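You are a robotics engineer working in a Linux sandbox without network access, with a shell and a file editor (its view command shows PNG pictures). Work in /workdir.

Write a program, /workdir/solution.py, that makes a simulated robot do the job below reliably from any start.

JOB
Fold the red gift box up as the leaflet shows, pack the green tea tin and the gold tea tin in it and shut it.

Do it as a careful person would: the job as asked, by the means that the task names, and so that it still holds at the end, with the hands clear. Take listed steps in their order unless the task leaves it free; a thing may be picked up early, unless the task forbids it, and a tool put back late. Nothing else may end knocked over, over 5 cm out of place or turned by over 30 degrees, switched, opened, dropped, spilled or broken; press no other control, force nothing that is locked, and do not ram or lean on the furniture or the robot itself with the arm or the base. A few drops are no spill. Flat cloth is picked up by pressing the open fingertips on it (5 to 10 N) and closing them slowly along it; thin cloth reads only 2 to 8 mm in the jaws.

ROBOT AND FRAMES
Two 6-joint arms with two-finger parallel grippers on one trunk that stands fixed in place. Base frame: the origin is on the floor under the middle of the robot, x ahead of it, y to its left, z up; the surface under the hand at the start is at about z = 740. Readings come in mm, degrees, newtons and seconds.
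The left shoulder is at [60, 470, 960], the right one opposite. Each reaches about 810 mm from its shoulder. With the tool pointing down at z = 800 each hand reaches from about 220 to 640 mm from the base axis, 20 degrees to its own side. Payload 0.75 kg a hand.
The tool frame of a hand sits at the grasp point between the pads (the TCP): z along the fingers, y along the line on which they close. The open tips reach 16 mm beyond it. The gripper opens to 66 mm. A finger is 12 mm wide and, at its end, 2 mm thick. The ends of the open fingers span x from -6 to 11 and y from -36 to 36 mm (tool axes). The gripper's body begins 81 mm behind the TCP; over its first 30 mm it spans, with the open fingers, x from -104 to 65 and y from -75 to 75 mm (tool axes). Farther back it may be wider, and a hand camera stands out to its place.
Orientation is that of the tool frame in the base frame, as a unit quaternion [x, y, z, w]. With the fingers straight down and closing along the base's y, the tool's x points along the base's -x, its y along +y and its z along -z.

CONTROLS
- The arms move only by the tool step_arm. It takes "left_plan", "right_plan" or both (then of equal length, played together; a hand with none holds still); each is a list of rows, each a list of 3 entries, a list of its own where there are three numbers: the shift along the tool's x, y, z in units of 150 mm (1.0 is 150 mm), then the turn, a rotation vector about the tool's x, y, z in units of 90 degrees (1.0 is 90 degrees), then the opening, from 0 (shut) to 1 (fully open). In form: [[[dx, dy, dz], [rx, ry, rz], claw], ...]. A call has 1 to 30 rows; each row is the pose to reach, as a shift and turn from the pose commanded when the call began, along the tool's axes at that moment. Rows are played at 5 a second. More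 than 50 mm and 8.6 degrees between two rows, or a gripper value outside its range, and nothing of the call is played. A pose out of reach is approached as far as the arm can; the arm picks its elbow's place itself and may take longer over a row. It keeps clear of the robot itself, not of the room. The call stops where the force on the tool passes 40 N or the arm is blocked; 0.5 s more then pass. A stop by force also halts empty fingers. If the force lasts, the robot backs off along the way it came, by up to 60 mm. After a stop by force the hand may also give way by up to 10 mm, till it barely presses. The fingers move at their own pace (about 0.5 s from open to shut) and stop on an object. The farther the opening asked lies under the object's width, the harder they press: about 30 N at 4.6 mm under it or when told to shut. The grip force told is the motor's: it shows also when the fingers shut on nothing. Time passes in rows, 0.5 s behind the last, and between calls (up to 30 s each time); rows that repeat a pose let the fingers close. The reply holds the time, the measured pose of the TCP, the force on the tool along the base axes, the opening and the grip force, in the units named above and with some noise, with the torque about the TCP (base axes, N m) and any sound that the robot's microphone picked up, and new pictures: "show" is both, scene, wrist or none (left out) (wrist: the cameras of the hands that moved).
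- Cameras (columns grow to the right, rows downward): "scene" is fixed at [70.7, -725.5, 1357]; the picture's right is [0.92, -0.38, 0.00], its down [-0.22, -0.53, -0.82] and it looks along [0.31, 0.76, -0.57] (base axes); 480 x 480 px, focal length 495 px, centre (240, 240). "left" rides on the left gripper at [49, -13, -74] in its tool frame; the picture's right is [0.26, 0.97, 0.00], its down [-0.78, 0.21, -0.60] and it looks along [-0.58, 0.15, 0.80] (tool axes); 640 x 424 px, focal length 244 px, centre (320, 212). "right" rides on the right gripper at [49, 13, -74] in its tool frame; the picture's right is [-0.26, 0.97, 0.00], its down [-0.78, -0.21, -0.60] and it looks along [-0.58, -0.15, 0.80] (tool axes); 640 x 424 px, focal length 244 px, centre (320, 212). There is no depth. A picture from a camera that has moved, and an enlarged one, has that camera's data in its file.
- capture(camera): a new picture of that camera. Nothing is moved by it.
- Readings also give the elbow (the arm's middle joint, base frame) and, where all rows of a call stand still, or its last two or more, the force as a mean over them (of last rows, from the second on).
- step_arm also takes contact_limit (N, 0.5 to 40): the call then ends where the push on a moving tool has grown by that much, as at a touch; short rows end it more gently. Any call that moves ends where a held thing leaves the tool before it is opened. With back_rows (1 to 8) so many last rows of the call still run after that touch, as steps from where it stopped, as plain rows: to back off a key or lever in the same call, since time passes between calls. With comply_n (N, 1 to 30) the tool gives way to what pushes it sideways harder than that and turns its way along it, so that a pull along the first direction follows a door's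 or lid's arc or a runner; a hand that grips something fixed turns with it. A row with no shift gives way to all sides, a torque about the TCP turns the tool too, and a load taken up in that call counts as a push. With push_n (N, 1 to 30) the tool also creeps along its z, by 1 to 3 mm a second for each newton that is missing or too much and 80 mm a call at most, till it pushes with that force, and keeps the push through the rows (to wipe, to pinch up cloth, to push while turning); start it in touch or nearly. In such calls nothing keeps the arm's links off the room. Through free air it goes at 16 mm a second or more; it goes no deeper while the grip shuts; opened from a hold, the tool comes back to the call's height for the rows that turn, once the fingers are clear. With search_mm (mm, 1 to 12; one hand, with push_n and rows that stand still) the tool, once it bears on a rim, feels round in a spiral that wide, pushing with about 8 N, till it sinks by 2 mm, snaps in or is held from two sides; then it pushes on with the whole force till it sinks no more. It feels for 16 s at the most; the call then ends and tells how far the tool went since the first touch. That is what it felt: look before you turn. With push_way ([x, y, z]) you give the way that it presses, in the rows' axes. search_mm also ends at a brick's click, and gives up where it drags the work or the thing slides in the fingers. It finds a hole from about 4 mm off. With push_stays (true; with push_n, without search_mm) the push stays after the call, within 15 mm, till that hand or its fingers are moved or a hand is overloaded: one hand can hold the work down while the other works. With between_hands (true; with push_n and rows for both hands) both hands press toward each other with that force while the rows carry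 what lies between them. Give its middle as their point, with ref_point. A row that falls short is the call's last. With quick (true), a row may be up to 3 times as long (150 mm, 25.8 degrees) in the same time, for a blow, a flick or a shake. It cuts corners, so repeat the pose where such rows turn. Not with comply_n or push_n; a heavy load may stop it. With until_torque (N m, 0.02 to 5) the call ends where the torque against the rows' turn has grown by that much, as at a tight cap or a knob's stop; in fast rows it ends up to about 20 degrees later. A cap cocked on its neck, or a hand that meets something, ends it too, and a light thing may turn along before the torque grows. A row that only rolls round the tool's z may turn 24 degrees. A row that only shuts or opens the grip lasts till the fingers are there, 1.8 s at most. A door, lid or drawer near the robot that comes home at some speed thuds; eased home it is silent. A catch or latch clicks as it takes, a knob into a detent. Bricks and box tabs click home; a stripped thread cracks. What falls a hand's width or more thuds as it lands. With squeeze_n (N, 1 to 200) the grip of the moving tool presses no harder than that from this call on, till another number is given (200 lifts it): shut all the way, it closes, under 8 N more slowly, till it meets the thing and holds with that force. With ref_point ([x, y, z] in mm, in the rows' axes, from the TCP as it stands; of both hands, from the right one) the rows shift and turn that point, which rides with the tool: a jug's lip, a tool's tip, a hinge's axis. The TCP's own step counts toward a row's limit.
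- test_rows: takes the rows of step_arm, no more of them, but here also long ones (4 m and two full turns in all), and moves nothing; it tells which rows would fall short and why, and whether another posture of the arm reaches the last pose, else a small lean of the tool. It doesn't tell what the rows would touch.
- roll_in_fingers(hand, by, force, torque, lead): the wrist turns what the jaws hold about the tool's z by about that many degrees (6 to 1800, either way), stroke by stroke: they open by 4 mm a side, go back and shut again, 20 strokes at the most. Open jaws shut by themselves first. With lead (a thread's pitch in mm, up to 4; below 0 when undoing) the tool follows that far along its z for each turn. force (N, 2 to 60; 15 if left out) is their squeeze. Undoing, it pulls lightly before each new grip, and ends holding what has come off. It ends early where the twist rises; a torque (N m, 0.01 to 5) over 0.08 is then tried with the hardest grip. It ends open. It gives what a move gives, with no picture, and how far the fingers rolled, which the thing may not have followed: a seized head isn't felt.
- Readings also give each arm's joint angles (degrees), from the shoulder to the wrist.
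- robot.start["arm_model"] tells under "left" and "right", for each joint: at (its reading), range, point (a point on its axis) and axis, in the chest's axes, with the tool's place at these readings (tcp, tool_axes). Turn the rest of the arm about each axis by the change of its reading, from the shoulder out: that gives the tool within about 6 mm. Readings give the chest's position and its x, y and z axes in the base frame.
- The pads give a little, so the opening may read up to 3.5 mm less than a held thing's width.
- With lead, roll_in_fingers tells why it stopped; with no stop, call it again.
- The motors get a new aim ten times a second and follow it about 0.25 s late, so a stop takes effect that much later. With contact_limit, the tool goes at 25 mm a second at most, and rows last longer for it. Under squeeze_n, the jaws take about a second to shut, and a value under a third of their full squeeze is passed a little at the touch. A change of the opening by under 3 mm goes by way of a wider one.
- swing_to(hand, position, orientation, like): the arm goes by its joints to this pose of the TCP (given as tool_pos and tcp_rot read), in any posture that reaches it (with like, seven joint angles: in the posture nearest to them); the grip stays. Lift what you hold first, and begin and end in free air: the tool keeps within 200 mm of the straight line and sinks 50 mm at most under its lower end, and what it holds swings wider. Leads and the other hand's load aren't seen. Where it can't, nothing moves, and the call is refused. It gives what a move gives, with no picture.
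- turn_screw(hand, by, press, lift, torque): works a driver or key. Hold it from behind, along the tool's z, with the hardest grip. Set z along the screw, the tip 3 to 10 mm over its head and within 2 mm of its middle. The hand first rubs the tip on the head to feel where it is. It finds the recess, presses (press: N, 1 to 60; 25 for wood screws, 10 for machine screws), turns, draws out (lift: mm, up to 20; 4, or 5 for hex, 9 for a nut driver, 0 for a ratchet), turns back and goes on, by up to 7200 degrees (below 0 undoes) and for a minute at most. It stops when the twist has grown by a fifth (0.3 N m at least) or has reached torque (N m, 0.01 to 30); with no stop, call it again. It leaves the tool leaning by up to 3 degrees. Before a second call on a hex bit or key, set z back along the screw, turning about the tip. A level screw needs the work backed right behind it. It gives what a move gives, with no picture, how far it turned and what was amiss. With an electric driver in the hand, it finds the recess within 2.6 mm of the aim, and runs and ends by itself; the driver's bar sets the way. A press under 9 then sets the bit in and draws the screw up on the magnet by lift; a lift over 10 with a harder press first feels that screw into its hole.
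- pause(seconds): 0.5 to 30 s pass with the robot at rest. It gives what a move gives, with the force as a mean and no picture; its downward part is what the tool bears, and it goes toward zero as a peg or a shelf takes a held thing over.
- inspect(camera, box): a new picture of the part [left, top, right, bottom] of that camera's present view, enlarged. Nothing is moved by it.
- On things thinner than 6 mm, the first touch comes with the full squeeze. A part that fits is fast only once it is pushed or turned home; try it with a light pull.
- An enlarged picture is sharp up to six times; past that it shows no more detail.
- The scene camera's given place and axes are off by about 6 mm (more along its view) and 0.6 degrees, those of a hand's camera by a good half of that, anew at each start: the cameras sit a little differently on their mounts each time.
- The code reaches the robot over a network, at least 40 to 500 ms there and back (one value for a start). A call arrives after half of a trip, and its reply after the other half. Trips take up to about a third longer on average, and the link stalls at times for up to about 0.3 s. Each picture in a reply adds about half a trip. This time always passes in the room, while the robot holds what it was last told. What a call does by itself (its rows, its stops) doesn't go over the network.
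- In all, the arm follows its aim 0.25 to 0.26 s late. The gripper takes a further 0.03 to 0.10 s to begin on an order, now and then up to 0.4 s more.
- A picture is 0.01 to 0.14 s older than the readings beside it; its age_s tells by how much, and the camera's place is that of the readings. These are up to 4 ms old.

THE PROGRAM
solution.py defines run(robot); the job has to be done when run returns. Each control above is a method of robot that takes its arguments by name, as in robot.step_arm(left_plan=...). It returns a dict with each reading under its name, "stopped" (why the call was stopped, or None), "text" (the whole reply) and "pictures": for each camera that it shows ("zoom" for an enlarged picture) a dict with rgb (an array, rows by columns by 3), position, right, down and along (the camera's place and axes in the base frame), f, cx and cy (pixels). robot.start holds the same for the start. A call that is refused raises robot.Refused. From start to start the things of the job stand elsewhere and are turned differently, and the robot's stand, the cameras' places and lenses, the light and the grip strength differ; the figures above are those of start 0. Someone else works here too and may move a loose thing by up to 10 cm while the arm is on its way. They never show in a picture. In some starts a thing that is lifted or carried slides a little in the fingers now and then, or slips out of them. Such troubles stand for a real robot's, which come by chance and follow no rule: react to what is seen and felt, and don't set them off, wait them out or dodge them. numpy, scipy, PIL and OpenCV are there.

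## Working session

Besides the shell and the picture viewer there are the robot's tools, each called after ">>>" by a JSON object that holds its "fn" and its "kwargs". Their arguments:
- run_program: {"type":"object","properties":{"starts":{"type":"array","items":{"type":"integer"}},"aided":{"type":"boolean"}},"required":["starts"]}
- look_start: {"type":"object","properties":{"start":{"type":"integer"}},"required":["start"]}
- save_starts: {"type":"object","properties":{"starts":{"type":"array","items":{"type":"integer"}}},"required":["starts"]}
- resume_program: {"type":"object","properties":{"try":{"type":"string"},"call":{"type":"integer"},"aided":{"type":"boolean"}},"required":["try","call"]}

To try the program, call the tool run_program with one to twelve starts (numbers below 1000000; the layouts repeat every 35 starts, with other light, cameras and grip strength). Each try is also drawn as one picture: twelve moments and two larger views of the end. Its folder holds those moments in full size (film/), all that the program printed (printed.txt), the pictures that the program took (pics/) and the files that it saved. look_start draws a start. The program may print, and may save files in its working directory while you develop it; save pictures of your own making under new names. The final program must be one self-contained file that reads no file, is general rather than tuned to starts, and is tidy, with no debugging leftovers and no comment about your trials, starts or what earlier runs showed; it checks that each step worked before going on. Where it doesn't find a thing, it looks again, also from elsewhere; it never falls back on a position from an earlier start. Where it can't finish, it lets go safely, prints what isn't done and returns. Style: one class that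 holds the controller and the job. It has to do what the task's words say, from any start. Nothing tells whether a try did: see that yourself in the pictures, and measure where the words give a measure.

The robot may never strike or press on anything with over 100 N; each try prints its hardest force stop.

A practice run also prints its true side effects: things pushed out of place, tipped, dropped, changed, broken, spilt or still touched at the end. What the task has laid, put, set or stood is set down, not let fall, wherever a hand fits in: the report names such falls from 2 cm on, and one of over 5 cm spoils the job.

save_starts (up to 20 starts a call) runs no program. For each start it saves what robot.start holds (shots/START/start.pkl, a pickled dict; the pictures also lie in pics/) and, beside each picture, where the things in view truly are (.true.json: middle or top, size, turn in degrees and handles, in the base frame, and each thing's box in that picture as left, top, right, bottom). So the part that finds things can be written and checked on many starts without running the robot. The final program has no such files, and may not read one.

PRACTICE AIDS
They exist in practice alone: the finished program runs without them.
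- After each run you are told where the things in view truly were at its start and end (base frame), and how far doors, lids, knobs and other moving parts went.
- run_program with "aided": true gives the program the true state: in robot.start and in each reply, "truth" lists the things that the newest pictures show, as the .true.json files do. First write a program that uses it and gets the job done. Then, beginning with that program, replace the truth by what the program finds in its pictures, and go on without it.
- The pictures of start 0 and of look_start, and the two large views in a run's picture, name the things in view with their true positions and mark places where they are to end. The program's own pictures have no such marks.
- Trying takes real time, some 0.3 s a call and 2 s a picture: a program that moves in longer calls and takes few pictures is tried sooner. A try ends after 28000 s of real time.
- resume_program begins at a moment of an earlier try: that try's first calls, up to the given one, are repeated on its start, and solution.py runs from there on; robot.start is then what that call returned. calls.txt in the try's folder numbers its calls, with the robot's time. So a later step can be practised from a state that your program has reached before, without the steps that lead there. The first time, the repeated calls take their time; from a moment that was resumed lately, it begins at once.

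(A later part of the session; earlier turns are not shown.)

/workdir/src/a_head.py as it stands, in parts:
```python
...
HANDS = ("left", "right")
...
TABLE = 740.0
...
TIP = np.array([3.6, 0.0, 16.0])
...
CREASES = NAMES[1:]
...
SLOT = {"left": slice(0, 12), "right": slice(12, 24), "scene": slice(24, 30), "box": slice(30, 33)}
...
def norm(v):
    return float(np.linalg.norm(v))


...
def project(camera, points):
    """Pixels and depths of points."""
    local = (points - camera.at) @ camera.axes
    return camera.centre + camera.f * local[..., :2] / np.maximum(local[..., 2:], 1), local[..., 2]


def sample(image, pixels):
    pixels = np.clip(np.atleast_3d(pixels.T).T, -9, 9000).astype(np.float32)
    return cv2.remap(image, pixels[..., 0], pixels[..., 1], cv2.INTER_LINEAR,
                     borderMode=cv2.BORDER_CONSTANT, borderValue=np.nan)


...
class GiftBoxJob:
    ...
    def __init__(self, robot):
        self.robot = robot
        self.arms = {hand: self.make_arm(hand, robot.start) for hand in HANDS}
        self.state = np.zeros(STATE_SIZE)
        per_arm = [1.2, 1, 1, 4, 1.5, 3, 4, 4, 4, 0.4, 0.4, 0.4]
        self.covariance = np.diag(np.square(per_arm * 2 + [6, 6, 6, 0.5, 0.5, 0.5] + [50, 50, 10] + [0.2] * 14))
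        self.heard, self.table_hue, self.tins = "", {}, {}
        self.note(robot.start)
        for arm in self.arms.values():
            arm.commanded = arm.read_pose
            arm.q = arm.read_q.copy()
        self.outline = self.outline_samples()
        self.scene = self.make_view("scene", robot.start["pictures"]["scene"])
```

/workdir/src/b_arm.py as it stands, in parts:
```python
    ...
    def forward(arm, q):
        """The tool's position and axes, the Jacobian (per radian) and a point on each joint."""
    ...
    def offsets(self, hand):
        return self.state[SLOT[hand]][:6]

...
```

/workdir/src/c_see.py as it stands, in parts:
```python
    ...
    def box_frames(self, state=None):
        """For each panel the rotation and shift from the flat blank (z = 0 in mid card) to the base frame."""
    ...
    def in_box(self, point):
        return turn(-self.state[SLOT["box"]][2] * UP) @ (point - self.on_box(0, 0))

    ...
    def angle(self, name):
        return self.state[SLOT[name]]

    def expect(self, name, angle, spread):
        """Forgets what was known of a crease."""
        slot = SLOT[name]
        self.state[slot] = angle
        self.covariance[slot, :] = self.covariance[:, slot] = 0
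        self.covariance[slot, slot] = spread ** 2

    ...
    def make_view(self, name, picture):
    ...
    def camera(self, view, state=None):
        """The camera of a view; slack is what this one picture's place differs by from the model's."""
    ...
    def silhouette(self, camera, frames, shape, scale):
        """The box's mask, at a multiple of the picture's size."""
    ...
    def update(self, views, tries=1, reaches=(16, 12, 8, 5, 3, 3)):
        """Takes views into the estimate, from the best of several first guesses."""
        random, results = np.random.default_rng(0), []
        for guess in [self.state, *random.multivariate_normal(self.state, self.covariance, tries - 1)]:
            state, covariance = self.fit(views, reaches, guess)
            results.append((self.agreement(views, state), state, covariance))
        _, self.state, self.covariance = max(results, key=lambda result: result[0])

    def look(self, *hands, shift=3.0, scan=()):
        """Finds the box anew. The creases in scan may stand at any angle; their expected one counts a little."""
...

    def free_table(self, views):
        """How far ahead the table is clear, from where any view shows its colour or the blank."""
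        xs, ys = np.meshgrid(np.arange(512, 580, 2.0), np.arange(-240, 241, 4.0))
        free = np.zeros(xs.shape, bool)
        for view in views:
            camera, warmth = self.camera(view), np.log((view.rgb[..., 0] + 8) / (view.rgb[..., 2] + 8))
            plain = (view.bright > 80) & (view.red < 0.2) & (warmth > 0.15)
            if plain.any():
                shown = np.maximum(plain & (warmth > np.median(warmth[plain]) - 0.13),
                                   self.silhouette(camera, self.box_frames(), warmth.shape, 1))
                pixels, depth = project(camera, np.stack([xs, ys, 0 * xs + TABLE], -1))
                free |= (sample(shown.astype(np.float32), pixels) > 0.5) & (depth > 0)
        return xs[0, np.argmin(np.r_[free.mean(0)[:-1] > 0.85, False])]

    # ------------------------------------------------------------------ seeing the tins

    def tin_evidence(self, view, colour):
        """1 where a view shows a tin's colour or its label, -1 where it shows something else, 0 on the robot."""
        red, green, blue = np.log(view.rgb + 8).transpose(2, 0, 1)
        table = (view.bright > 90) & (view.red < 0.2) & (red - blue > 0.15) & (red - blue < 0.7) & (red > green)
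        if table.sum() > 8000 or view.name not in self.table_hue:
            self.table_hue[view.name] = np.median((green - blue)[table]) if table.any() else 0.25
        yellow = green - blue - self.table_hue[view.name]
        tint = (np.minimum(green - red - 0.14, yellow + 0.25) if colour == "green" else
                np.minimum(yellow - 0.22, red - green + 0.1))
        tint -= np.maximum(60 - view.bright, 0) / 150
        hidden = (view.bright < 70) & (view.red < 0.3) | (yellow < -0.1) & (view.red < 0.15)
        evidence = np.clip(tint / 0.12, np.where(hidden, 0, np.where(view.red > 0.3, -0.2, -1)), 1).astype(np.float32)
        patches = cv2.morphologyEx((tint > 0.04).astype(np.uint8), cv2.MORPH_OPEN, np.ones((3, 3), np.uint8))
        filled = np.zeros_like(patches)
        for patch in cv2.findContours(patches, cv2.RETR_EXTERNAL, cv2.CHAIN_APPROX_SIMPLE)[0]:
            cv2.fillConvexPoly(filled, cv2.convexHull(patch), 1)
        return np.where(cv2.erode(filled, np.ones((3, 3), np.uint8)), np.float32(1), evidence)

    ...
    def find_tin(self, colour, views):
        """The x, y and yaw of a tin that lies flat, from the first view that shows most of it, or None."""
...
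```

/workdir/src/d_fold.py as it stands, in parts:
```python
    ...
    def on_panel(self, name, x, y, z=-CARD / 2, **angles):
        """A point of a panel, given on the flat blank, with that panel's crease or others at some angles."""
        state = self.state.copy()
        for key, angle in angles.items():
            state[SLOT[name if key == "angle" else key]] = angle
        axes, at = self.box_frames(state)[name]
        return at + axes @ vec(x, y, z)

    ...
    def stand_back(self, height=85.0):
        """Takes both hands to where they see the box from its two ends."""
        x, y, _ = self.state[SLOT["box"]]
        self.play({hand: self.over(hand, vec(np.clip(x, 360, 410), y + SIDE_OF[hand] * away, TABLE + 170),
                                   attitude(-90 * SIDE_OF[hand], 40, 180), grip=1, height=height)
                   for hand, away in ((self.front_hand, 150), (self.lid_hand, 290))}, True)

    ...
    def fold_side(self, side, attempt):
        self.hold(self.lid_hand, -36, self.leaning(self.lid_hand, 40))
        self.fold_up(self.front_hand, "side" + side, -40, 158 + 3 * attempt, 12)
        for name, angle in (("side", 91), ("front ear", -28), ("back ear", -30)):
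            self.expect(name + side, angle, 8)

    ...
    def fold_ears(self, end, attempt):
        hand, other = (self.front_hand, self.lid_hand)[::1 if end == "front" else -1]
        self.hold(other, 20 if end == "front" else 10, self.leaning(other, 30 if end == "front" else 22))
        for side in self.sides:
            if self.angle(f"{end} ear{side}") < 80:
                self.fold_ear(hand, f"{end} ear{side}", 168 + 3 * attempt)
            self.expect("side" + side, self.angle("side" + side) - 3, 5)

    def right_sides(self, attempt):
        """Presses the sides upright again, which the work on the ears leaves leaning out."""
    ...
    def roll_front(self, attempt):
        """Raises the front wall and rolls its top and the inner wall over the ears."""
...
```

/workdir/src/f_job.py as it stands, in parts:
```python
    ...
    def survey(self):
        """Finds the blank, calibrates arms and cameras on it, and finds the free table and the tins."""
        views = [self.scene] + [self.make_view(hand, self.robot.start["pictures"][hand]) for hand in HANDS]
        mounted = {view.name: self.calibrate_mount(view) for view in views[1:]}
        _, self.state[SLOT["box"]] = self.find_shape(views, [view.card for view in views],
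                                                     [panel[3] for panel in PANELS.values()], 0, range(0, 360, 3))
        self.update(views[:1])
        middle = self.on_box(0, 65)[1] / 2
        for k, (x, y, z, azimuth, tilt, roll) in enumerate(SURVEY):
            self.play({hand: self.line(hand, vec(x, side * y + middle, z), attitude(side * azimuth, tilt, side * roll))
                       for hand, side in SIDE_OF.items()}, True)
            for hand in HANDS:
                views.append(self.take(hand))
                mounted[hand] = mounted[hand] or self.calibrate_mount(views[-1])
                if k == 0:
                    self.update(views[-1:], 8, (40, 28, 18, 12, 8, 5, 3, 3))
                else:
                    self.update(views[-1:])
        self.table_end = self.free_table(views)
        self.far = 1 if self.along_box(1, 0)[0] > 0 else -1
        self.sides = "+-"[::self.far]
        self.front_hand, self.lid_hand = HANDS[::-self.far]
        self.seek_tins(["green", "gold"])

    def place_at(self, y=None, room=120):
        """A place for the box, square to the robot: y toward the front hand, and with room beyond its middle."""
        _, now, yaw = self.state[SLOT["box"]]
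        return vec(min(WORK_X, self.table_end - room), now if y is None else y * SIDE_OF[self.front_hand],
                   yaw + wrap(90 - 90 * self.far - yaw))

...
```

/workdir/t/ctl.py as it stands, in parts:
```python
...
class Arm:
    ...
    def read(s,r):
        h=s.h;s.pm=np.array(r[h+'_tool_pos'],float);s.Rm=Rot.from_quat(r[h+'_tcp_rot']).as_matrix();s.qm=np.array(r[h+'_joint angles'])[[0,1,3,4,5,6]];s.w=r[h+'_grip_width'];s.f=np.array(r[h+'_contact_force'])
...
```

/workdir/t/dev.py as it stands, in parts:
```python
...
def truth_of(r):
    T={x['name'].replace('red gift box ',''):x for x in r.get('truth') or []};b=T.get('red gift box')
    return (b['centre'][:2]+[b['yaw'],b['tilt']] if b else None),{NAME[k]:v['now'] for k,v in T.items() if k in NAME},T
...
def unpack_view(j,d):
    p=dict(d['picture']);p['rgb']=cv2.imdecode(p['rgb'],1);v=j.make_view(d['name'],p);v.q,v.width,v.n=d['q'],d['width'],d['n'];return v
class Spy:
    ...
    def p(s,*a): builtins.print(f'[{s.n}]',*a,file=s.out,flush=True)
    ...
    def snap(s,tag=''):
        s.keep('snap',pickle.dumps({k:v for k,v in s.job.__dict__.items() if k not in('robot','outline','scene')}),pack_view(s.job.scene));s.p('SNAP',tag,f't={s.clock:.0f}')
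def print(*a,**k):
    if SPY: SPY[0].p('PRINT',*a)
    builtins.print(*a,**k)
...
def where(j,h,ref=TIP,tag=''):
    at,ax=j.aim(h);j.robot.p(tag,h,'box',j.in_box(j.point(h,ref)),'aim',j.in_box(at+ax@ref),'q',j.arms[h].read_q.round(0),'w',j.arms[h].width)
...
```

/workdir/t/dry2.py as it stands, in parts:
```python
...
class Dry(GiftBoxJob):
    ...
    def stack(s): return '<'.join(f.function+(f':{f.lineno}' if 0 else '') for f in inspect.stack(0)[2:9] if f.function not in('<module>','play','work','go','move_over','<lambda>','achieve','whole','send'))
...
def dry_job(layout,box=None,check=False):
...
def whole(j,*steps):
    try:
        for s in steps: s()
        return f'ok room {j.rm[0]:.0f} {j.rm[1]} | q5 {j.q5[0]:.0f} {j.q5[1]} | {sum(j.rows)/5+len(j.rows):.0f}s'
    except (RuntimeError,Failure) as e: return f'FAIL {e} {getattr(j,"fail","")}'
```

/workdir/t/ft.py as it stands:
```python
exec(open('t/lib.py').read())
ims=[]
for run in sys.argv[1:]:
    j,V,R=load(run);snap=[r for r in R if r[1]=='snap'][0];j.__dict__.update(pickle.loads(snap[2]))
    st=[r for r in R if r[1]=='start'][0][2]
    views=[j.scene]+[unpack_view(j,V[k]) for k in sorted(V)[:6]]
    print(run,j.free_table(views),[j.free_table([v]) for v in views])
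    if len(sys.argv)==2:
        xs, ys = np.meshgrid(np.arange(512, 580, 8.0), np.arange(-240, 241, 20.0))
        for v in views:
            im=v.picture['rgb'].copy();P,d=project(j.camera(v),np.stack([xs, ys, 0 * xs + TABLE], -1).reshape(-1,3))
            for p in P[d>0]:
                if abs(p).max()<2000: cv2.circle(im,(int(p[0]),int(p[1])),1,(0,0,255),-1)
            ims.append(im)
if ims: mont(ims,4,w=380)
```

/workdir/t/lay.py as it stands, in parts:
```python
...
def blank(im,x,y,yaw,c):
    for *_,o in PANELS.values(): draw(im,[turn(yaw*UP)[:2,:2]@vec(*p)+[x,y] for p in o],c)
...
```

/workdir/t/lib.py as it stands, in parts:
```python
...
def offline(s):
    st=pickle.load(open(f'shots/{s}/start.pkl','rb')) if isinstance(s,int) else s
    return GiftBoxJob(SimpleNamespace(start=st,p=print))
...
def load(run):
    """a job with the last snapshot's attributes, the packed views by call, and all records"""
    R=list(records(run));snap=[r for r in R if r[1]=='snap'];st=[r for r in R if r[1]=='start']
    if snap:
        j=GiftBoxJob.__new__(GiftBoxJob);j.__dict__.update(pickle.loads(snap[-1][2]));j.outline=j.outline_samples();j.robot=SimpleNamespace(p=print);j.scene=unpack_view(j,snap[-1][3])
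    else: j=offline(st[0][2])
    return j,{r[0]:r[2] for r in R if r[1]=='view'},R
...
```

>>> {"fn": "resume_program", "kwargs": {"try": "059_start9", "call": 271, "aided": true}}

```text
start 9: the program ran to its end; ended at 815 s after 28 calls; force stops 1, the hardest at 40 N; side effects: none; picture: runs/061_start9/film.png
truly, at the start (base frame, mm): red gift box middle [441.0, 14.0, 741.0], turned -6.0 degrees; green tea tin middle [540.0, 417.0, 750.0], turned -119.0 degrees; red gift box inside top [442.0, 15.0, 743.0], turned -6.0 degrees; gold tea tin middle [394.0, -279.0, 750.0], turned 65.0 degrees; red gift box left lid wing middle [360.0, 237.0, 741.0], turned to 0.0 degrees (shut 90.0, open 0.0); red gift box left back ear middle [339.0, 132.0, 741.0], turned to 0.0 degrees (shut 90.0, open 0.0); red gift box lid middle [462.0, 224.0, 741.0], turned to 0.0 degrees (shut 90.0, open 0.0); red gift box back wall middle [452.0, 121.0, 741.0], turned to -0.0 degrees (shut 90.0, open 0.0); red gift box left front ear middle [319.0, -82.0, 741.0], turned to -0.0 degrees (shut 90.0, open 0.0); red gift box wall top middle [428.0, -124.0, 741.0], turned to -0.0 degrees (shut 90.0, open 0.0); red gift box inner wall middle [425.0, -153.0, 741.0], turned to -0.0 degrees (shut 90.0, open 0.0); red gift box front wall middle [431.0, -94.0, 741.0], turned to -0.0 degrees (shut 90.0, open 0.0); red gift box lid flap middle [471.0, 322.0, 741.0], turned to 0.0 degrees (shut 90.0, open 0.0); red gift box left side middle [329.0, 25.0, 741.0], turned to -0.0 degrees (shut 90.0, open 0.0); red gift box right lid wing middle [564.0, 217.0, 741.0], turned to 0.0 degrees (shut 90.0, open 0.0); red gift box right back ear middle [564.0, 110.0, 741.0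], turned to 0.0 degrees (shut 90.0, open 0.0)
truly, at the end (base frame, mm): red gift box middle [427.0, -13.0, 742.0], turned -13.0 degrees; green tea tin middle [540.0, 417.0, 750.0], turned -119.0 degrees; red gift box inside top [428.0, -11.0, 743.0], turned -13.0 degrees; gold tea tin middle [395.0, -300.0, 750.0], turned 65.0 degrees; red gift box right front ear middle [494.0, -107.0, 781.0], turned to 90.3 degrees (shut 90.0, open 0.0); red gift box left front ear middle [355.0, -75.0, 768.0], turned to 93.6 degrees (shut 90.0, open 0.0); red gift box front wall middle [404.0, -118.0, 742.0], turned to 0.4 degrees (shut 90.0, open 0.0); red gift box wall top middle [397.0, -148.0, 742.0], turned to 0.4 degrees (shut 90.0, open 0.0); red gift box inner wall middle [391.0, -176.0, 742.0], turned to -0.0 degrees (shut 90.0, open 0.0); red gift box left side middle [343.0, 6.0, 768.0], turned to 90.7 degrees (shut 90.0, open 0.0); red gift box right side middle [530.0, -36.0, 760.0], turned to 43.8 degrees (shut 90.0, open 0.0); red gift box lid flap middle [494.0, 290.0, 741.0], turned to 0.0 degrees (shut 90.0, open 0.0); red gift box left lid wing middle [374.0, 219.0, 742.0], turned to 0.0 degrees (shut 90.0, open 0.0); red gift box lid middle [473.0, 194.0, 742.0], turned to -0.0 degrees (shut 90.0, open 0.0); red gift box back wall middle [451.0, 93.0, 742.0], turned to -0.0 degrees (shut 90.0, open 0.0); red gift box left back ear middle [365.0, 111.0, 768.0], turned to -3.0 degrees (shut 90.0, open 0.0)
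truly, parts that move: red gift box left lid wing turns from 90 (shut) to 0 (open) degrees: 0 at the start, 0 to 0 on the way, 0 at the end; red gift box left back ear turns from 90 (shut) to 0 (open) degrees: 0 at the start, -48.8 to 3.4 on the way, -3 at the end; red gift box lid turns from 90 (shut) to 0 (open) degrees: 0 at the start, -0.3 to 0.1 on the way, -0 at the end; red gift box back wall turns from 90 (shut) to 0 (open) degrees: -0 at the start, -1.2 to 0.3 on the way, -0 at the end; red gift box left front ear turns from 90 (shut) to 0 (open) degrees: -0 at the start, -48.8 to 164.7 on the way, 93.6 at the end; red gift box wall top turns from 90 (shut) to 0 (open) degrees: -0 at the start, -0 to 0.5 on the way, 0.4 at the end; red gift box inner wall turns from 90 (shut) to 0 (open) degrees: -0 at the start, -0 to -0 on the way, -0 at the end; red gift box front wall turns from 90 (shut) to 0 (open) degrees: -0 at the start, -0 to 0.9 on the way, 0.4 at the end
```

```bash
cd /workdir && cut -c1-220 runs/061*/out.txt | sed 's/s+=.*inner=[0-9]* back/back/'
```

```text
[276]    T [427.0, -13.0, -13.0, 0] back=42 lid=22 w-=100 flap=60
[276]    VISION MISS ['box', 'front', 'top', 'lid', 'back ear-', 'wing-', 'inner', 'back', 'side+', 'flap']
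[277] r tip [  7.8  64.8 112. ] miss [ 7.8 -0.2 23.3] other [15.8  5.  24. ] F [-1.3  2.1 -6.2] w 52.0
[278]    T [427.0, -13.0, -13.0, 0] back=42 lid=22 w-=100
[278]    VISION MISS ['box', 'front', 'top', 'back ear-', 'back', 'inner', 'side+', 'lid', 'back ear+', 'wing-']
[279] r tip [  9.   48.4 102.3] miss [ 9.   1.6 24.3] other [15.9  5.  23.7] F [-7.2  7.6  2.8] w 52.0
[279]  left box [10.  86.2 66.6] aim [-0.  85.4 43.1] q [ 37.  31. 101.  65.  32. -16.] w 52.0
[280]    T [427.0, -13.0, -13.0, 0] back=42 lid=22 w-=100
[280]    VISION MISS ['box', 'front', 'top', 'back ear-', 'back', 'inner', 'side+', 'back ear+', 'lid', 'wing-']
[283]    T [427.0, -13.0, -13.0, 0] back=90 lid=56 w-=100
[283]    VISION MISS ['box', 'back ear-', 'back', 'back ear+', 'top', 'front', 'lid', 'inner', 'side+', 'wing-']
[283] SNAP  t=776
[284] f tip [  8.1 -64.1 143.7] miss [ 8.1  2.3 20.4] other [10.   1.5 23. ] F [1.5 0.3 4.1] w 0.2
[285]    T [427.0, -13.0, -13.0, 0] s+=44 s-=91 fe+=90 fe-=94 be+=-4 be-=-3 | err [ 9.3 72.6  0.8] s+=48 fe-=-4 be+=98 be-=96 front=88 top=78 back=90 lid=56 w+=104 w-=100
[285]    VISION MISS ['box', 'back ear-', 'back', 'back ear+', 'lid', 'side+', 'wing-', 'front', 'top', 'wing+']
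[286] f tip [  5.5 -60.6 118.4] miss [ 5.5  4.8 20.5] other [10.1  1.4 22.9] F [0.1 0.  4.1] w 0.2
[287]    T [427.0, -13.0, -13.0, 0] s+=44 s-=91 fe+=90 fe-=94 be+=-4 be-=-3 | err [ 9.3 72.6  0.8] s+=48 fe-=-4 be+=98 be-=96 front=88 top=78 back=90 lid=56 w+=104 w-=100
[287]    VISION MISS ['box', 'back ear-', 'back', 'side+', 'back ear+', 'lid', 'front', 'wing-', 'top', 'wing+']
[288] f tip [  7.5 -63.2  85.2] miss [ 7.5  6.4 21.6] other [10.2  1.2 22.7] F [1.9 1.4 3.8] w 0.2
[289]    T [427.0, -13.0, -13.0, 0] back=90 lid=56 w-=100
[289]    VISION MISS ['box', 'back ear-', 'back', 'side+', 'front', 'back ear+', 'lid', 'top', 'wing-', 'inner']
[290] f tip [ 10.5 -89.9 130.7] miss [10.5  2.1 20.7] other [10.2  1.2 22.6] F [ 5.8  6.8 -5.6] w 0.2
[291]    T [427.0, -13.0, -13.0, 0] back=90 lid=56 w-=100
[291]    VISION MISS ['box', 'back ear-', 'back', 'side+', 'back ear+', 'lid', 'front', 'top', 'wing-', 'inner']
[292] f tip [  9.5 -48.2  62.5] miss [ 9.5 -0.2 10.5] other [10.1  1.1 22.4] F [-3.7 -5.1  3.8] w 0.2
[293]    T [427.0, -13.0, -13.0, 0] back=90 lid=56 w-=100
[293]    VISION MISS ['box', 'back ear-', 'back', 'side+', 'front', 'back ear+', 'lid', 'top', 'wing-', 'inner']
[299]    T [427.0, -13.0, -13.0, 0] back=89 lid=92 w-=100 flap=88
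[299]    VISION MISS ['box', 'front', 'top', 'inner', 'side+', 'flap', 'wing-', 'lid', 'back', 'back ear-']
[299] SNAP end t=814
[299] cpu 7.498171009
```

```bash
cd /workdir && ls runs/061_start9; paste <(cut -c1-60 runs/059_start9/calls.txt) <(cut -c1-100 runs/061_start9/calls.txt) | awk '{d=$6-$2; if (d-p>0.8||p-d>0.8||NF>8) print; p=d}' | head; grep -n SNAP runs/059_start9/out.txt | head -12; cat runs/061_start9/printed.txt | head -5
```

```text
calls.txt
film
film.png
log.pkl
out.txt
pics
printed.txt
solution.py
274 766.6 s step_arm	274 762.1 s step_arm
276 770.2 s step_arm	276 764.0 s capture
277 777.1 s step_arm	277 769.1 s step_arm
279 782.0 s step_arm	279 771.4 s step_arm
281 782.5 s inspect	281 775.8 s step_arm
282 786.2 s step_arm	282 776.0 s capture
283 789.3 s step_arm	283 776.3 s inspect
284 796.1 s step_arm	284 781.8 s step_arm
285 798.2 s step_arm	285 782.0 s capture
286 808.9 s pause	286 784.5 s step_arm
6:[15] SNAP clear the gold tin away #0 t=25
10:[26] SNAP move the box #0 t=45
13:[41] SNAP fold a side up #0 t=80
16:[57] SNAP fold a side up #0 t=131
19:[73] SNAP fold the front ears in #0 t=183
21:[87] SNAP fold the back ears in #0 t=239
23:[101] SNAP stand the sides upright #0 t=296
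25:[111] SNAP roll the front wall #0 t=325
29:[129] SNAP move the box #0 t=376
31:[137] SNAP fold a wing up #0 t=394
39:[159] SNAP fold a wing up #1 t=444
41:[169] SNAP fold a wing up #0 t=478
```

```bash
cd /workdir && for d in runs/055_start{4,7,13} runs/059_start{9,20,22,25,32}; do echo == $d; awk '/SNAP roll the front wall #0/{f=1} /SNAP move the box|SNAP end/{if(f)exit} f' $d/out.txt | sed 's/s+=.*be-=[0-9]* front/front/' | cut -c1-150; done; for d in runs/055_start13 runs/059_start{20,25}; do echo == $d; awk '/SNAP pack the green/{f=1} f' $d/out.txt | grep -E "TIN|SNAP" | cut -c1-100; done
```

```text
== runs/055_start4
[93] SNAP roll the front wall #0 t=282
[98]    T [400.0, 41.0, 180.0, 0] s+=92 s-=92 fe+=92 fe-=91 be+=91 be-=94 | err [ 2.  -0.5 -0.6] fe+=-3 be-=-4
[105]   > heard: click, click
[110]    T [401.0, 42.0, 179.0, 0] s+=91 s-=91 fe+=90 fe-=90 front=90 top=80 inner=99 | err [ 2.3 -1.3  0.1] 
== runs/055_start7
[104] SNAP roll the front wall #0 t=326
[109]    T [411.0, -24.0, 0.0, 0] s+=92 s-=92 fe+=92 fe-=92 be+=92 be-=93 | err [ 5.8 -0.1  0.6] 
[116]   > heard: click, click
[121]    T [412.0, -23.0, 1.0, 0] s+=91 s-=91 fe+=90 fe-=90 front=90 top=81 inner=98 | err [ 5.8 -0.2  0.3] top=-3
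== runs/055_start13
[93] SNAP roll the front wall #0 t=289
[98]    T [411.0, 42.0, -177.0, 0] s+=92 s-=92 fe+=91 fe-=92 be+=92 be-=92 | err [-0.5 -2.5  0.4] fe+=-5 fe-=-3
[110]    T [413.0, 42.0, -177.0, 0] s+=91 s-=91 fe+=90 fe-=90 front=90 top=77 inner=102 | err [-1.  -2.8 -0.1] 
[110] SNAP click the inner wall home #0 t=337
[112]   > heard: click, click
[117]    T [412.0, 43.0, -177.0, 0] s+=91 s-=91 fe+=90 fe-=90 front=90 top=84 inner=95 | err [-0.4 -3.3  0. ] 
== runs/059_start9
[111] SNAP roll the front wall #0 t=325
[116]    T [409.0, -2.0, -1.0, 0] s+=92 s-=92 fe+=93 fe-=92 be+=93 be-=91 | err [-7.   0.5  0.2] fe+=-4
[124]   > heard: click, click
[129]    T [411.0, -3.0, -1.0, 0] s+=91 s-=91 fe+=90 fe-=90 front=90 top=80 inner=99 | err [-6.9  0.3  0.8] 
== runs/059_start20
[135] SNAP roll the front wall #0 t=414
[140]    T [403.0, 67.0, 180.0, 0] s+=92 s-=92 fe+=92 fe-=93 be+=92 be-=93 | err [ 3.8  4.8 -0.5] 
[148]   > heard: click, click
[153]    T [403.0, 67.0, 179.0, 0] s+=91 s-=91 fe+=90 fe-=90 front=90 top=80 inner=99 | err [4.7 4.8 0.3] 
== runs/059_start22
[141] SNAP roll the front wall #0 t=383
[146]    T [394.0, 70.0, -180.0, 0] s+=92 s-=92 fe+=90 fe-=94 be+=91 be-=93 | err [3.3 4.8 0.4] fe-=-5
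[154]   > heard: click, click
[159]    T [396.0, 71.0, 180.0, 0] s+=91 s-=91 fe+=90 fe-=90 front=90 top=80 inner=99 | err [3.2 5.3 0.1] 
== runs/059_start25
[95] SNAP roll the front wall #0 t=287
[100]    T [405.0, 43.0, 180.0, 0] s+=92 s-=92 fe+=92 fe-=92 be+=91 be-=92 | err [-1.9  3.5 -0.1] 
[105]    T [406.0, 43.0, 180.0, 0] s+=92 s-=92 fe+=92 fe-=92 be+=91 be-=92 | err [-2.3  3.9 -0.3] 
[110]    T [406.0, 44.0, 180.0, 0] s+=92 s-=92 fe+=92 fe-=92 be+=91 be-=92 top=2 | err [-2.2  3.2 -0.3] 
[112] PRY repeated (0, -193.3) 15
[118]   > heard: click, click
[123]    T [406.0, 43.0, 179.0, 0] s+=91 s-=91 fe+=90 fe-=90 front=90 top=81 inner=98 | err [-1.4  3.6  0.3] 
== runs/059_start32
[131] SNAP roll the front wall #0 t=398
[136]    T [405.0, 7.0, 180.0, 0] s+=92 s-=92 fe+=92 fe-=92 be+=94 be-=91 | err [ 5.1 -4.9 -0.4] 
[149]    T [405.0, 7.0, 180.0, 0] s+=91 s-=91 fe+=90 fe-=90 front=90 top=70 inner=109 | err [ 5.8 -4.6 -0.7] top=8 inner=-8
[149] SNAP click the inner wall home #0 t=453
[156]    T [404.0, 8.0, 180.0, 0] s+=91 s-=91 fe+=90 fe-=90 front=90 top=70 inner=108 | err [ 6.  -4.5 -0.5] top=13 inner=-12
[156]    VISION MISS ['top', 'inner']
[156] SNAP click the inner wall home #1 t=469
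[163]    T [404.0, 8.0, 180.0, 0] s+=91 s-=91 fe+=90 fe-=90 front=90 top=70 inner=108 | err [ 6.  -4.4 -0.5] top=13 inner=-12
[163]    VISION MISS ['top']
[163] SNAP click the inner wall home #2 t=485
[170]    T [405.0, 8.0, 180.0, 0] s+=91 s-=91 fe+=90 fe-=90 front=90 top=70 inner=108 | err [ 5.7 -5.  -0.7] top=13 inner=-12
[170]    VISION MISS ['top']
[170] SNAP click the inner wall home #2 t=500
[177]    T [405.0, 8.0, 180.0, 0] s+=91 s-=91 fe+=90 fe-=90 front=90 top=70 inner=108 | err [ 5.7 -5.  -0.7] top=13 inner=-11
[177]    VISION MISS ['top']
[177] PRINT Giving up: could not click the inner wall home. Not done: fold the tray, fold the lid, pack the tins, shut the box.
== runs/055_start13
[208] SNAP pack the green tin #0 t=601
[210]    TIN green [440.0, 383.0, 750.0] 70.0 0 err [ 1.5 -3.2  0. ] 
[212]    TIN green [440.0, 383.0, 750.0] 70.0 0 err [ 3.  -3.5  0.8] 
[225]    TIN green [439.0, 5.0, 753.0] -1.0 0 err [ 0.  -6.8  0.8] 
[230] SNAP pack the gold tin #0 t=650
[232]    TIN gold [649.0, -273.0, 750.0] 160.0 0 err [-0.5 -2.2 -2. ] 
[237]    TIN gold [532.0, -273.0, 750.0] 160.0 0 err [ 1.2 -3.   0. ] 
[239]    TIN gold [532.0, -273.0, 750.0] 160.0 0 err [ 0.  -3.   0.5] 
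[241]    TIN gold [532.0, -273.0, 750.0] 160.0 0 err [ 0.5 -1.5 -0.2] 
[255]    TIN green [447.0, 7.0, 753.0] 1.0 0 err [ 0.5 -7.2  0.5] 
[255]    TIN gold [378.0, 3.0, 753.0] 178.0 0 err [ 0.5 -5.2  0.2] 
[260] SNAP shut the lid #0 t=725
[280] SNAP end t=788
== runs/059_start20
[273] SNAP pack the green tin #0 t=824
[276]    TIN green [448.0, 414.0, 750.0] 9.0 0 err [ 3.  12.   1.8] TIN MISS
[278]    TIN green [448.0, 414.0, 750.0] 9.0 0 err [ 2.2  5.  -2.5] 
[288] SNAP pack the green tin #1 t=860
[291]    TIN green [437.0, 413.0, 750.0] 3.0 0 err [5. 8. 3.] 
[293]    TIN green [361.0, 406.0, 750.0] 3.0 0 err None TIN MISS
[295]    TIN green [361.0, 406.0, 750.0] 3.0 0 err [3. 7. 1.] 
[297]    TIN green [361.0, 406.0, 750.0] 3.0 0 err [4.5 6.5 0.8] 
[299]    TIN green [361.0, 406.0, 750.0] 3.0 0 err [5.  7.5 1. ] 
[312]    TIN green [435.0, -10.0, 753.0] 0.0 0 err [ 8.8  1.  -1.5] 
[317] SNAP pack the gold tin #0 t=931
[319]    TIN gold [565.0, -275.0, 750.0] 115.0 0 err [10.2  8.   0.2] TIN MISS
[324]    TIN gold [542.0, -275.0, 750.0] 115.0 0 err [7.8 6.5 0. ] 
[326]    TIN gold [542.0, -275.0, 750.0] 115.0 0 err [8.5 7.  0.2] TIN MISS
[328]    TIN gold [542.0, -275.0, 750.0] 115.0 0 err [7.  6.8 0.2] 
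[330]    TIN gold [542.0, -275.0, 750.0] 115.0 0 err [6.8 6.5 0. ] 
[344]    TIN green [443.0, -9.0, 753.0] 0.0 0 err [ 9.5  0.5 -0.5] 
[344]    TIN gold [374.0, -8.0, 753.0] 178.0 0 err [4.  2.8 0.5] 
[349] SNAP shut the lid #0 t=1016
[369] SNAP shut the lid #1 t=1086
[389] SNAP shut the lid #2 t=1158
[409] SNAP shut the lid #2 t=1229
[429] SNAP end t=1298
== runs/059_start25
[243] SNAP pack the green tin #0 t=670
[245]    TIN green [501.0, 387.0, 750.0] 100.0 0 err [-4.  5.  0.] 
[247]    TIN green [501.0, 387.0, 750.0] 100.0 0 err [-5.   5.   0.5] 
[260]    TIN green [439.0, -7.0, 753.0] -1.0 0 err [-1.   0.2  0.8] 
[265] SNAP pack the gold tin #0 t=719
[267]    TIN gold [618.0, -330.0, 750.0] -164.0 0 err [1.8 4.2 0.8] 
[272]    TIN gold [592.0, -329.0, 750.0] -162.0 0 err [1.2 5.5 0. ] 
[274]    TIN gold [592.0, -329.0, 750.0] -162.0 0 err [1.  4.2 0. ] 
[276]    TIN gold [592.0, -329.0, 750.0] -162.0 0 err [0.8 4.5 0. ] 
[281]    TIN gold [545.0, -325.0, 750.0] -162.0 0 err [1.2 4.  0.2] 
[283]    TIN gold [545.0, -325.0, 750.0] -162.0 0 err [0.2 3.  0.8] 
[285]    TIN gold [545.0, -325.0, 750.0] -162.0 0 err [-0.5  4.5 -0.2] 
[299]    TIN green [447.0, -6.0, 753.0] -1.0 0 err [0.8 0.  0.5] 
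[299]    TIN gold [378.0, -2.0, 753.0] -2.0 0 err [-0.2  0.8  0. ] 
[304] SNAP shut the lid #0 t=811
[324] SNAP end t=874
```

```bash
cd /workdir && cat > t/q3.py <<'EOF'
exec(open('t/dry2.py').read())
Dry.pry_ok=True
def run_at(L,x,y,stage):
    j=dry_job(L,check=False);j.table_end=580
    j.state[30:33]=j.place_at(y);j.state[30]=x;j.stand_back()
    for n in('side+','side-'): j.state[SLOT[n]]=0 if stage.startswith('side') else 90
    for n in CREASES:
        if 'ear' in n: j.state[SLOT[n]]=-28 if stage in('front','back') else 0
    j.rm=j.q5=(99,'');j.rows=[]
    f={'side far':lambda:j.fold_side(j.sides[0],0),'side near':lambda:j.fold_side(j.sides[1],0),'front':lambda:j.fold_ears('front',0),'back':lambda:j.fold_ears('back',0),'right':lambda:j.right_sides(0),'roll':lambda:j.roll_front(0)}[stage]
    r=whole(j,f,j.stand_back);return f'{j.rm[0]:3.0f}/{j.q5[0]:2.0f}' if r.startswith('ok') else '  --  '
for stage in sys.argv[1:]:
    print(stage)
    for x in(380,403,415): print(x,' '.join(run_at(22,x,y,stage) for y in range(-30,100,15)),flush=True)
EOF
echo "y: $(seq -s '    ' -30 15 99)"; (python3 t/q3.py 'side far' 'side near' front > /tmp/a.txt &  python3 t/q3.py back right roll > /tmp/b.txt; wait); cat /tmp/a.txt /tmp/b.txt
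```

```text
y: -30    -15    0    15    30    45    60    75    90
side far
380   8/29  10/29  12/29  13/29  15/30  15/31  13/32  11/33   8/35
403   4/31   5/31   7/32   9/32  11/33  12/34  10/35   8/37   5/39
415   --     3/33   5/33   6/34   8/35  10/36   9/37   6/39   2/40
side near
380  24/15  23/14  21/15  19/16  17/16  15/17  13/19  11/20   8/21
403  22/15  20/16  19/16  17/17  15/18  13/19  10/20   8/21   5/22
415  21/16  19/17  17/17  15/18  13/19  11/20   9/21   6/22   2/23
front
380  12/19  14/19  16/18  18/19  19/19  21/19  19/20  17/20  15/21
403   9/21  10/21  12/21  14/21  16/21  17/21  17/22  15/22  12/23
415   8/22   9/22  10/22  12/22  14/22  15/22  15/23  13/23  10/24
back
380  17/19  18/19  16/18  14/19  12/19  10/19   9/20   8/20   5/20
403  14/21  14/21  12/21  10/21   8/21   8/22   6/22   --     --  
415  12/22  12/22  10/22   9/22   8/22   5/23   --     --     --  
right
380  21/25  23/25  24/24  24/24  23/24  21/24  19/24  17/24  14/24
403  17/28  19/27  21/27  23/26  21/26  19/26  16/26  14/26  11/27
415  15/29  17/29  19/28  21/28  19/28  17/27  15/28  12/28   9/28
roll
380  16/29  19/29  21/30  23/30  25/31  24/32  22/33  21/33  19/33
403  12/32  15/32  18/33  20/33  22/34  22/35  20/35  18/35  16/35
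415  10/33  14/34  16/34  19/35  21/36  20/36  19/37  17/37  14/37
```

```bash
cd /workdir && cat > t/pr.py <<'EOF'
# replays the hover looks of pries with the creases free
exec(open('t/lib.py').read())
for run in sys.argv[1:]:
    j,V,R=load(run);what=''
    for r in R:
        if r[1]!='look' or len(r[3])!=1 or r[4].get('shift')!=1.5 or r[4].get('scan'): continue
        views=[unpack_view(j,V[k]) for k in r[5]];q=list(views)
        j.take=lambda h:q.pop(0);j.take_close=lambda P:q.pop(0)
        j.state,j.covariance=r[2][0].copy(),r[2][1].copy()
        at,ax=j.forward(j.arms[views[0].name],views[0].q+j.offsets(views[0].name))[:2];p=j.in_box(at+ax@TIP)
        names,edge=(['top','inner'],(0,-193.3)) if p[1]<-120 else (['flap'],(0,332.7)) if p[1]>270 else (['wing'+'-+'[int(p[0]>0)]],(126.6*np.sign(p[0]),230)) if p[1]>150 else (['side'+'-+'[int(p[0]>0)]],(139.7*np.sign(p[0]),-40))
        for n in names: j.expect(n,4,6)
        j.look(*r[3],**r[4]);b,a,T=truth_of({'truth':r[6]})
        print(run,r[0],names[-1],'est',[round(j.angle(n)) for n in names],'true',[a.get(n) for n in names],f'h={j.on_panel(names[-1],*edge)[2]-TABLE:.1f}')
EOF
(python3 t/pr.py 059_start9 059_start20 059_start2/ > /tmp/a.txt 2>&1 & python3 t/pr.py 059_start25 059_start22 059_start32 > /tmp/b.txt 2>&1; wait); cat /tmp/a.txt /tmp/b.txt | cut -c5-100
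```

```text
start9 46 side+ est [-2] true [0.1] h=-1.5
start9 62 side- est [0] true [0.0] h=-0.2
start9 116 inner est [0, 0] true [0.2, -0.0] h=-0.6
start9 142 wing+ est [1] true [0.1] h=0.8
start9 147 wing+ est [16] true [16.7] h=12.5
start9 152 wing+ est [9] true [28.8] h=7.5
start9 174 wing- est [0] true [0.2] h=0.4
start9 190 flap est [0] true [0.2] h=-0.1
start20 48 side- est [0] true [0.2] h=-0.4
start20 53 side- est [11] true [11.6] h=10.0
start20 58 side- est [21] true [22.6] h=19.0
start20 81 side+ est [0] true [0.1] h=-0.2
start20 86 side+ est [0] true [0.1] h=-0.2
start20 140 inner est [0, 0] true [0.2, -0.0] h=-0.9
start20 166 wing- est [2] true [0.2] h=2.3
start20 171 wing- est [13] true [13.3] h=10.5
start20 176 wing- est [27] true [28.8] h=21.0
start20 199 wing+ est [0] true [0.1] h=0.7
start20 204 wing+ est [1] true [1.0] h=1.5
start20 220 flap est [0] true [0.2] h=0.4
start20 225 flap est [7] true [8.4] h=6.5
start20 230 flap est [24] true [25.3] h=18.9
eback (most recent call last):
le "/workdir/t/pr.py", line 4, in <module>
j,V,R=load(run);what=''
      ~~~~^^^^^
le "<string>", line 14, in load
le "/workdir/t/logs.py", line 3, in records
f=open(glob.glob(f'runs/{run}*/log.pkl')[0],'rb')
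       ~~~~~~~~~~~~~~~~~~~~~~~~~~~~~~~~~^^^
xError: list index out of range
start25 30 side- est [0] true [0.0] h=-0.4
start25 46 side+ est [0] true [0.0] h=0.1
start25 100 inner est [-1, 1] true [0.2, -0.0] h=-0.1
start25 105 inner est [0, 0] true [-0.1, -1.3] h=-0.2
start25 110 inner est [0, 1] true [2.2, -1.5] h=0.7
start25 136 wing- est [0] true [0.1] h=0.2
start25 141 wing- est [11] true [13.1] h=8.9
start25 146 wing- est [11] true [27.5] h=8.5
start25 169 wing+ est [-2] true [0.1] h=-1.2
start25 174 wing+ est [-2] true [0.1] h=-1.1
start25 190 flap est [0] true [0.2] h=0.1
start25 195 flap est [7] true [8.1] h=6.0
start25 200 flap est [23] true [25.2] h=17.7
start22 61 side- est [0] true [0.4] h=-0.2
start22 92 side+ est [0] true [0.2] h=-0.2
start22 146 inner est [0, -1] true [0.3, 0.1] h=-1.4
start22 172 wing- est [1] true [0.1] h=1.4
start22 177 wing- est [16] true [16.6] h=12.4
start22 182 wing- est [27] true [28.2] h=20.6
start22 213 wing+ est [1] true [0.1] h=1.1
start22 229 flap est [-1] true [0.2] h=-0.0
start32 51 side- est [-1] true [0.1] h=-0.6
start32 82 side+ est [0] true [0.2] h=-0.4
start32 136 inner est [-1, 0] true [0.4, -0.0] h=-0.8
```

```bash
cd /workdir && cat > t/wm.py <<'EOF'
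exec(open('t/lib.py').read())
rows=[]
for L in range(35):
    j=offline(L);out=[]
    for n in('scene','left','right'):
        v=j.make_view(n,j.robot.start['pictures'][n]);cam=j.camera(v)
        xs,ys=np.meshgrid(np.arange(400,510,5.),np.arange(-450,450,10.));P,d=project(cam,np.stack([xs,ys,0*xs+TABLE],-1))
        rgb=np.stack([sample(v.rgb[...,k],P) for k in range(3)],-1).reshape(-1,3);rgb=rgb[np.isfinite(rgb).all(1)]
        b=rgb.max(1);red=(rgb[:,0]-rgb[:,1:].max(1))/(b+12);t=rgb[(b>80)&(red<.2)]
        m=np.log(np.median(t,0)+8);out.append(f'{np.median(t.max(1)):3.0f} rb{m[0]-m[2]:.2f} rg{m[0]-m[1]:+.2f}')
    print(L,' | '.join(out))
EOF
python3 t/wm.py; python3 t/ft.py 059_start22
```

```text
0 166 rb0.39 rg+0.14 | 153 rb0.28 rg+0.07 | 180 rb0.32 rg+0.10
1 193 rb0.36 rg+0.12 | 166 rb0.18 rg+0.01 | 178 rb0.26 rg+0.07
2 176 rb0.24 rg+0.04 | 182 rb0.26 rg+0.06 | 195 rb0.23 rg+0.04
3 162 rb0.18 rg+0.02 | 174 rb0.17 rg+0.02 | 158 rb0.23 rg+0.07
4 157 rb0.20 rg+0.02 | 158 rb0.25 rg+0.05 | 187 rb0.28 rg+0.08
5 160 rb0.29 rg+0.07 | 148 rb0.32 rg+0.09 | 188 rb0.33 rg+0.11
6 167 rb0.37 rg+0.13 | 145 rb0.22 rg+0.03 | 184 rb0.30 rg+0.09
7 146 rb0.18 rg+0.05 | 172 rb0.18 rg+0.05 | 151 rb0.16 rg+0.05
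8 152 rb0.31 rg+0.08 | 168 rb0.32 rg+0.08 | 171 rb0.34 rg+0.07
9 154 rb0.33 rg+0.08 | 153 rb0.33 rg+0.09 | 182 rb0.30 rg+0.08
10 178 rb0.26 rg+0.05 | 177 rb0.16 rg+0.01 | 237 rb0.21 rg+0.03
11 147 rb0.31 rg+0.08 | 160 rb0.29 rg+0.07 | 201 rb0.29 rg+0.07
12 170 rb0.21 rg+0.04 | 146 rb0.17 rg+0.04 | 193 rb0.18 rg+0.03
13 169 rb0.22 rg+0.05 | 139 rb0.24 rg+0.04 | 171 rb0.28 rg+0.07
14 163 rb0.27 rg+0.07 | 142 rb0.24 rg+0.06 | 180 rb0.26 rg+0.07
15 145 rb0.28 rg+0.04 | 168 rb0.19 rg+0.02 | 165 rb0.14 rg-0.01
16 170 rb0.12 rg+0.01 | 127 rb0.15 rg+0.01 | 188 rb0.21 rg+0.05
17 178 rb0.23 rg+0.06 | 182 rb0.21 rg+0.04 | 213 rb0.24 rg+0.07
18 174 rb0.34 rg+0.10 | 138 rb0.34 rg+0.10 | 175 rb0.30 rg+0.08
19 184 rb0.39 rg+0.16 | 149 rb0.27 rg+0.05 | 193 rb0.26 rg+0.06
20 185 rb0.31 rg+0.08 | 143 rb0.33 rg+0.11 | 180 rb0.27 rg+0.06
21 201 rb0.23 rg+0.07 | 177 rb0.28 rg+0.10 | 188 rb0.17 rg+0.03
22 180 rb0.21 rg+0.06 | 175 rb0.13 rg+0.00 | 167 rb0.16 rg+0.05
23 146 rb0.32 rg+0.09 | 149 rb0.26 rg+0.06 | 159 rb0.28 rg+0.07
24 186 rb0.29 rg+0.08 | 158 rb0.27 rg+0.06 | 195 rb0.30 rg+0.08
25 157 rb0.23 rg+0.04 | 126 rb0.13 rg-0.03 | 141 rb0.22 rg+0.03
26 172 rb0.39 rg+0.11 | 180 rb0.42 rg+0.12 | 184 rb0.42 rg+0.13
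27 185 rb0.31 rg+0.09 | 151 rb0.29 rg+0.06 | 150 rb0.27 rg+0.08
28 154 rb0.19 rg+0.04 | 155 rb0.12 rg+0.00 | 169 rb0.21 rg+0.07
29 187 rb0.25 rg+0.07 | 240 rb0.36 rg+0.12 | 198 rb0.19 rg+0.06
30 173 rb0.36 rg+0.10 | 159 rb0.33 rg+0.10 | 151 rb0.31 rg+0.08
31 175 rb0.20 rg+0.04 | 137 rb0.16 rg+0.02 | 133 rb0.14 rg+0.02
32 193 rb0.33 rg+0.11 | 180 rb0.32 rg+0.10 | 183 rb0.29 rg+0.10
33 182 rb0.27 rg+0.06 | 177 rb0.29 rg+0.06 | 202 rb0.30 rg+0.08
34 166 rb0.32 rg+0.08 | 162 rb0.35 rg+0.10 | 168 rb0.41 rg+0.13
059_start22 512.0 [np.float64(512.0), np.float64(512.0), np.float64(512.0), np.float64(512.0), np.float64(512.0), np.float64(512.0), np.float64(512.0)]
```

```bash
cd /workdir && python3 - <<'EOF'
import re
def sub(path, old, new, count=1):
    s=open(path).read();assert s.count(old)>=1,(path,old[:60]);open(path,'w').write(s.replace(old,new,count))
def cut(path,start,end,new):
    s=open(path).read();a=s.index(start);b=s.index(end,a) if end else len(s);open(path,'w').write(s[:a]+new+s[b:])
open('t/ed.py','w').write('''def sub(path, old, new, count=1):
    s=open(path).read();assert s.count(old)>=1,(path,old[:60]);open(path,'w').write(s.replace(old,new,count))
def cut(path,start,end,new):
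    s=open(path).read();a=s.index(start);b=s.index(end,a) if end else len(s);open(path,'w').write(s[:a]+new+s[b:])
A,B,C,D,E,F=['src/'+n+'.py' for n in('a_head','b_arm','c_see','d_fold','e_pack','f_job')]
''')
C='src/c_see.py'
cut(C,'    def free_table(','    # ------------------------------------------------------------------ seeing the tins','''    def table_pixels(self, view, xs, ys):
        """Where a view shows a grid of points on the table; what lies behind the camera is put outside of it."""
        pixels, depth = project(self.camera(view), np.stack([*np.meshgrid(xs, ys), np.full((len(ys), len(xs)), TABLE)], -1))
        return np.where(depth[..., None] > 0, pixels, -9)

    def table_colour(self, views):
        """The logarithm of the table's colour, as the views of one camera show it round the blank."""
        colours = []
        for view in views:
            pixels = self.table_pixels(view, np.arange(380, 510, 5), np.arange(-450, 451, 10))
            colours.append(sample(view.rgb, pixels)[(sample(view.bright, pixels) > 80) & (sample(view.red, pixels) < 0.2)])
        return np.log(np.median(np.vstack(colours), 0) + 8)

    def free_table(self, views):
        """How far ahead the table is clear, from where any view shows its colour or the blank."""
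        xs, free = np.arange(512, 580, 2), False
        for view in views:
            red, _, blue = (np.log(view.rgb + 8) - self.table[view.name]).transpose(2, 0, 1)
            shown = np.maximum((view.bright > 80) & (view.red < 0.2) & (red - blue > -0.13),
                               self.silhouette(self.camera(view), self.box_frames(), red.shape, 1))
            free |= sample(shown.astype(np.float32), self.table_pixels(view, xs, np.arange(-240, 241, 4))) > 0.5
        return xs[np.argmin(np.r_[free.mean(0)[:-1] > 0.85, False])]

''')
cut(C,'        red, green, blue = np.log(view.rgb + 8).transpose(2, 0, 1)\n        table =','        tint -= np.maximum','''        red, green, blue = (np.log(view.rgb + 8) - self.table[view.name]).transpose(2, 0, 1)
        yellow = green - blue
        tint = (np.minimum(green - red - 0.2, yellow + 0.25) if colour == "green" else
                np.minimum(yellow - 0.22, red - green + 0.16))
''')
sub('src/a_head.py','self.heard, self.table_hue, self.tins = "", {}, {}','self.heard, self.table, self.tins = "", {}, {}')
sub('src/f_job.py','        self.table_end = self.free_table(views)\n','''        for name in ("scene", *HANDS):
            self.table[name] = self.table_colour([view for view in views if view.name == name])
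        self.table_end = self.free_table(views)
''')
EOF
cat > t/ft.py <<'EOF'
exec(open('t/lib.py').read())
for run in sys.argv[1:]:
    j,V,R=load(run);snap=[r for r in R if r[1]=='snap'][0];j.__dict__.update(pickle.loads(snap[2]));j.table={}
    views=[j.scene]+[unpack_view(j,V[k]) for k in sorted(V)[:6]]
    for name in ("scene", *HANDS): j.table[name]=j.table_colour([v for v in views if v.name==name])
    print(run,j.free_table(views),*[f'{t[0]-t[2]:.2f}' for t in j.table.values()],end=' tins: ')
    E=[]
    for r in R:
        if r[1]!='tin' or not r[4] or not all(n in V for n in r[3]): continue
        j.state=r[5-1+0] if 0 else r[4]
    E=[]
    for r in R:
        if r[1]!='tin': continue
    print()
EOF
grep -n "keep('tin'" t/dev.py | cut -c1-200
cat > t/ft.py <<'EOF'
exec(open('t/lib.py').read())
for run in sys.argv[1:]:
    j,V,R=load(run);snap=[r for r in R if r[1]=='snap'][0];j.__dict__.update(pickle.loads(snap[2]));j.table={}
    views=[j.scene]+[unpack_view(j,V[k]) for k in sorted(V)[:6]]
    for name in ("scene", *HANDS): j.table[name]=j.table_colour([v for v in views if v.name==name])
    print(run,j.free_table(views),*[f'{t[0]-t[2]:.2f}' for t in j.table.values()],end=' tins: ')
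    for r in R:
        if r[1]!='tin': continue
        n,_,c,ns,j.state,t,old=r;f=j.find_tin(c,[unpack_view(j,V[k]) for k in ns])
        if (f is None)!=(old is None): print(f'[{n} {c} {old} -> {f}]',end=' ')
        elif f is not None and norm(f[:2]-old[:2])>1.5: print(f'[{n} {c} {old[:2]-t["centre"][:2]} -> {f[:2]-t["centre"][:2]}]',end=' ')
    print()
EOF
(python3 t/ft.py 059_start22 059_start25 059_start32 059_start1 055_start16 > /tmp/a.txt 2>&1 & python3 t/ft.py 059_start20 059_start9 059_start8 055_start7 055_start13 > /tmp/b.txt 2>&1; wait); cat /tmp/a.txt /tmp/b.txt
```

```text
61:        f=find_tin(j,c,V);t=j.robot.truth.get(c+' tea tin');j.robot.keep('tin',c,[v.n for v in V],j.state.copy(),t,f)
059_start22 578 0.22 0.15 0.16 tins: [282 green [4.2 1. ] -> [4.5 3.2]] 
059_start25 578 0.26 0.14 0.23 tins: 
059_start32 524 0.32 0.33 0.30 tins: 
059_start1 578 0.38 0.20 0.27 tins: 
055_start16 578 0.11 0.22 0.27 tins: 
059_start20 578 0.30 0.35 0.27 tins: [276 green [ 3. 12.] -> [ 3. 10.]] [293 green None -> [363.8 434.    6. ]] [297 green [4.5 6.5] -> [5. 4.]] [344 green [9.5 0.5] -> [6. 1.]] 
059_start9 578 0.33 0.33 0.31 tins: [266 green [-7.5  5.2] -> [-7.   3.5]] [266 gold [-7.2  4.8] -> [-4.5  3. ]] 
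059_start8 578 0.31 0.33 0.34 tins: 
055_start7 578 0.18 0.19 0.20 tins: 
055_start13 578 0.22 0.23 0.29 tins: 
```

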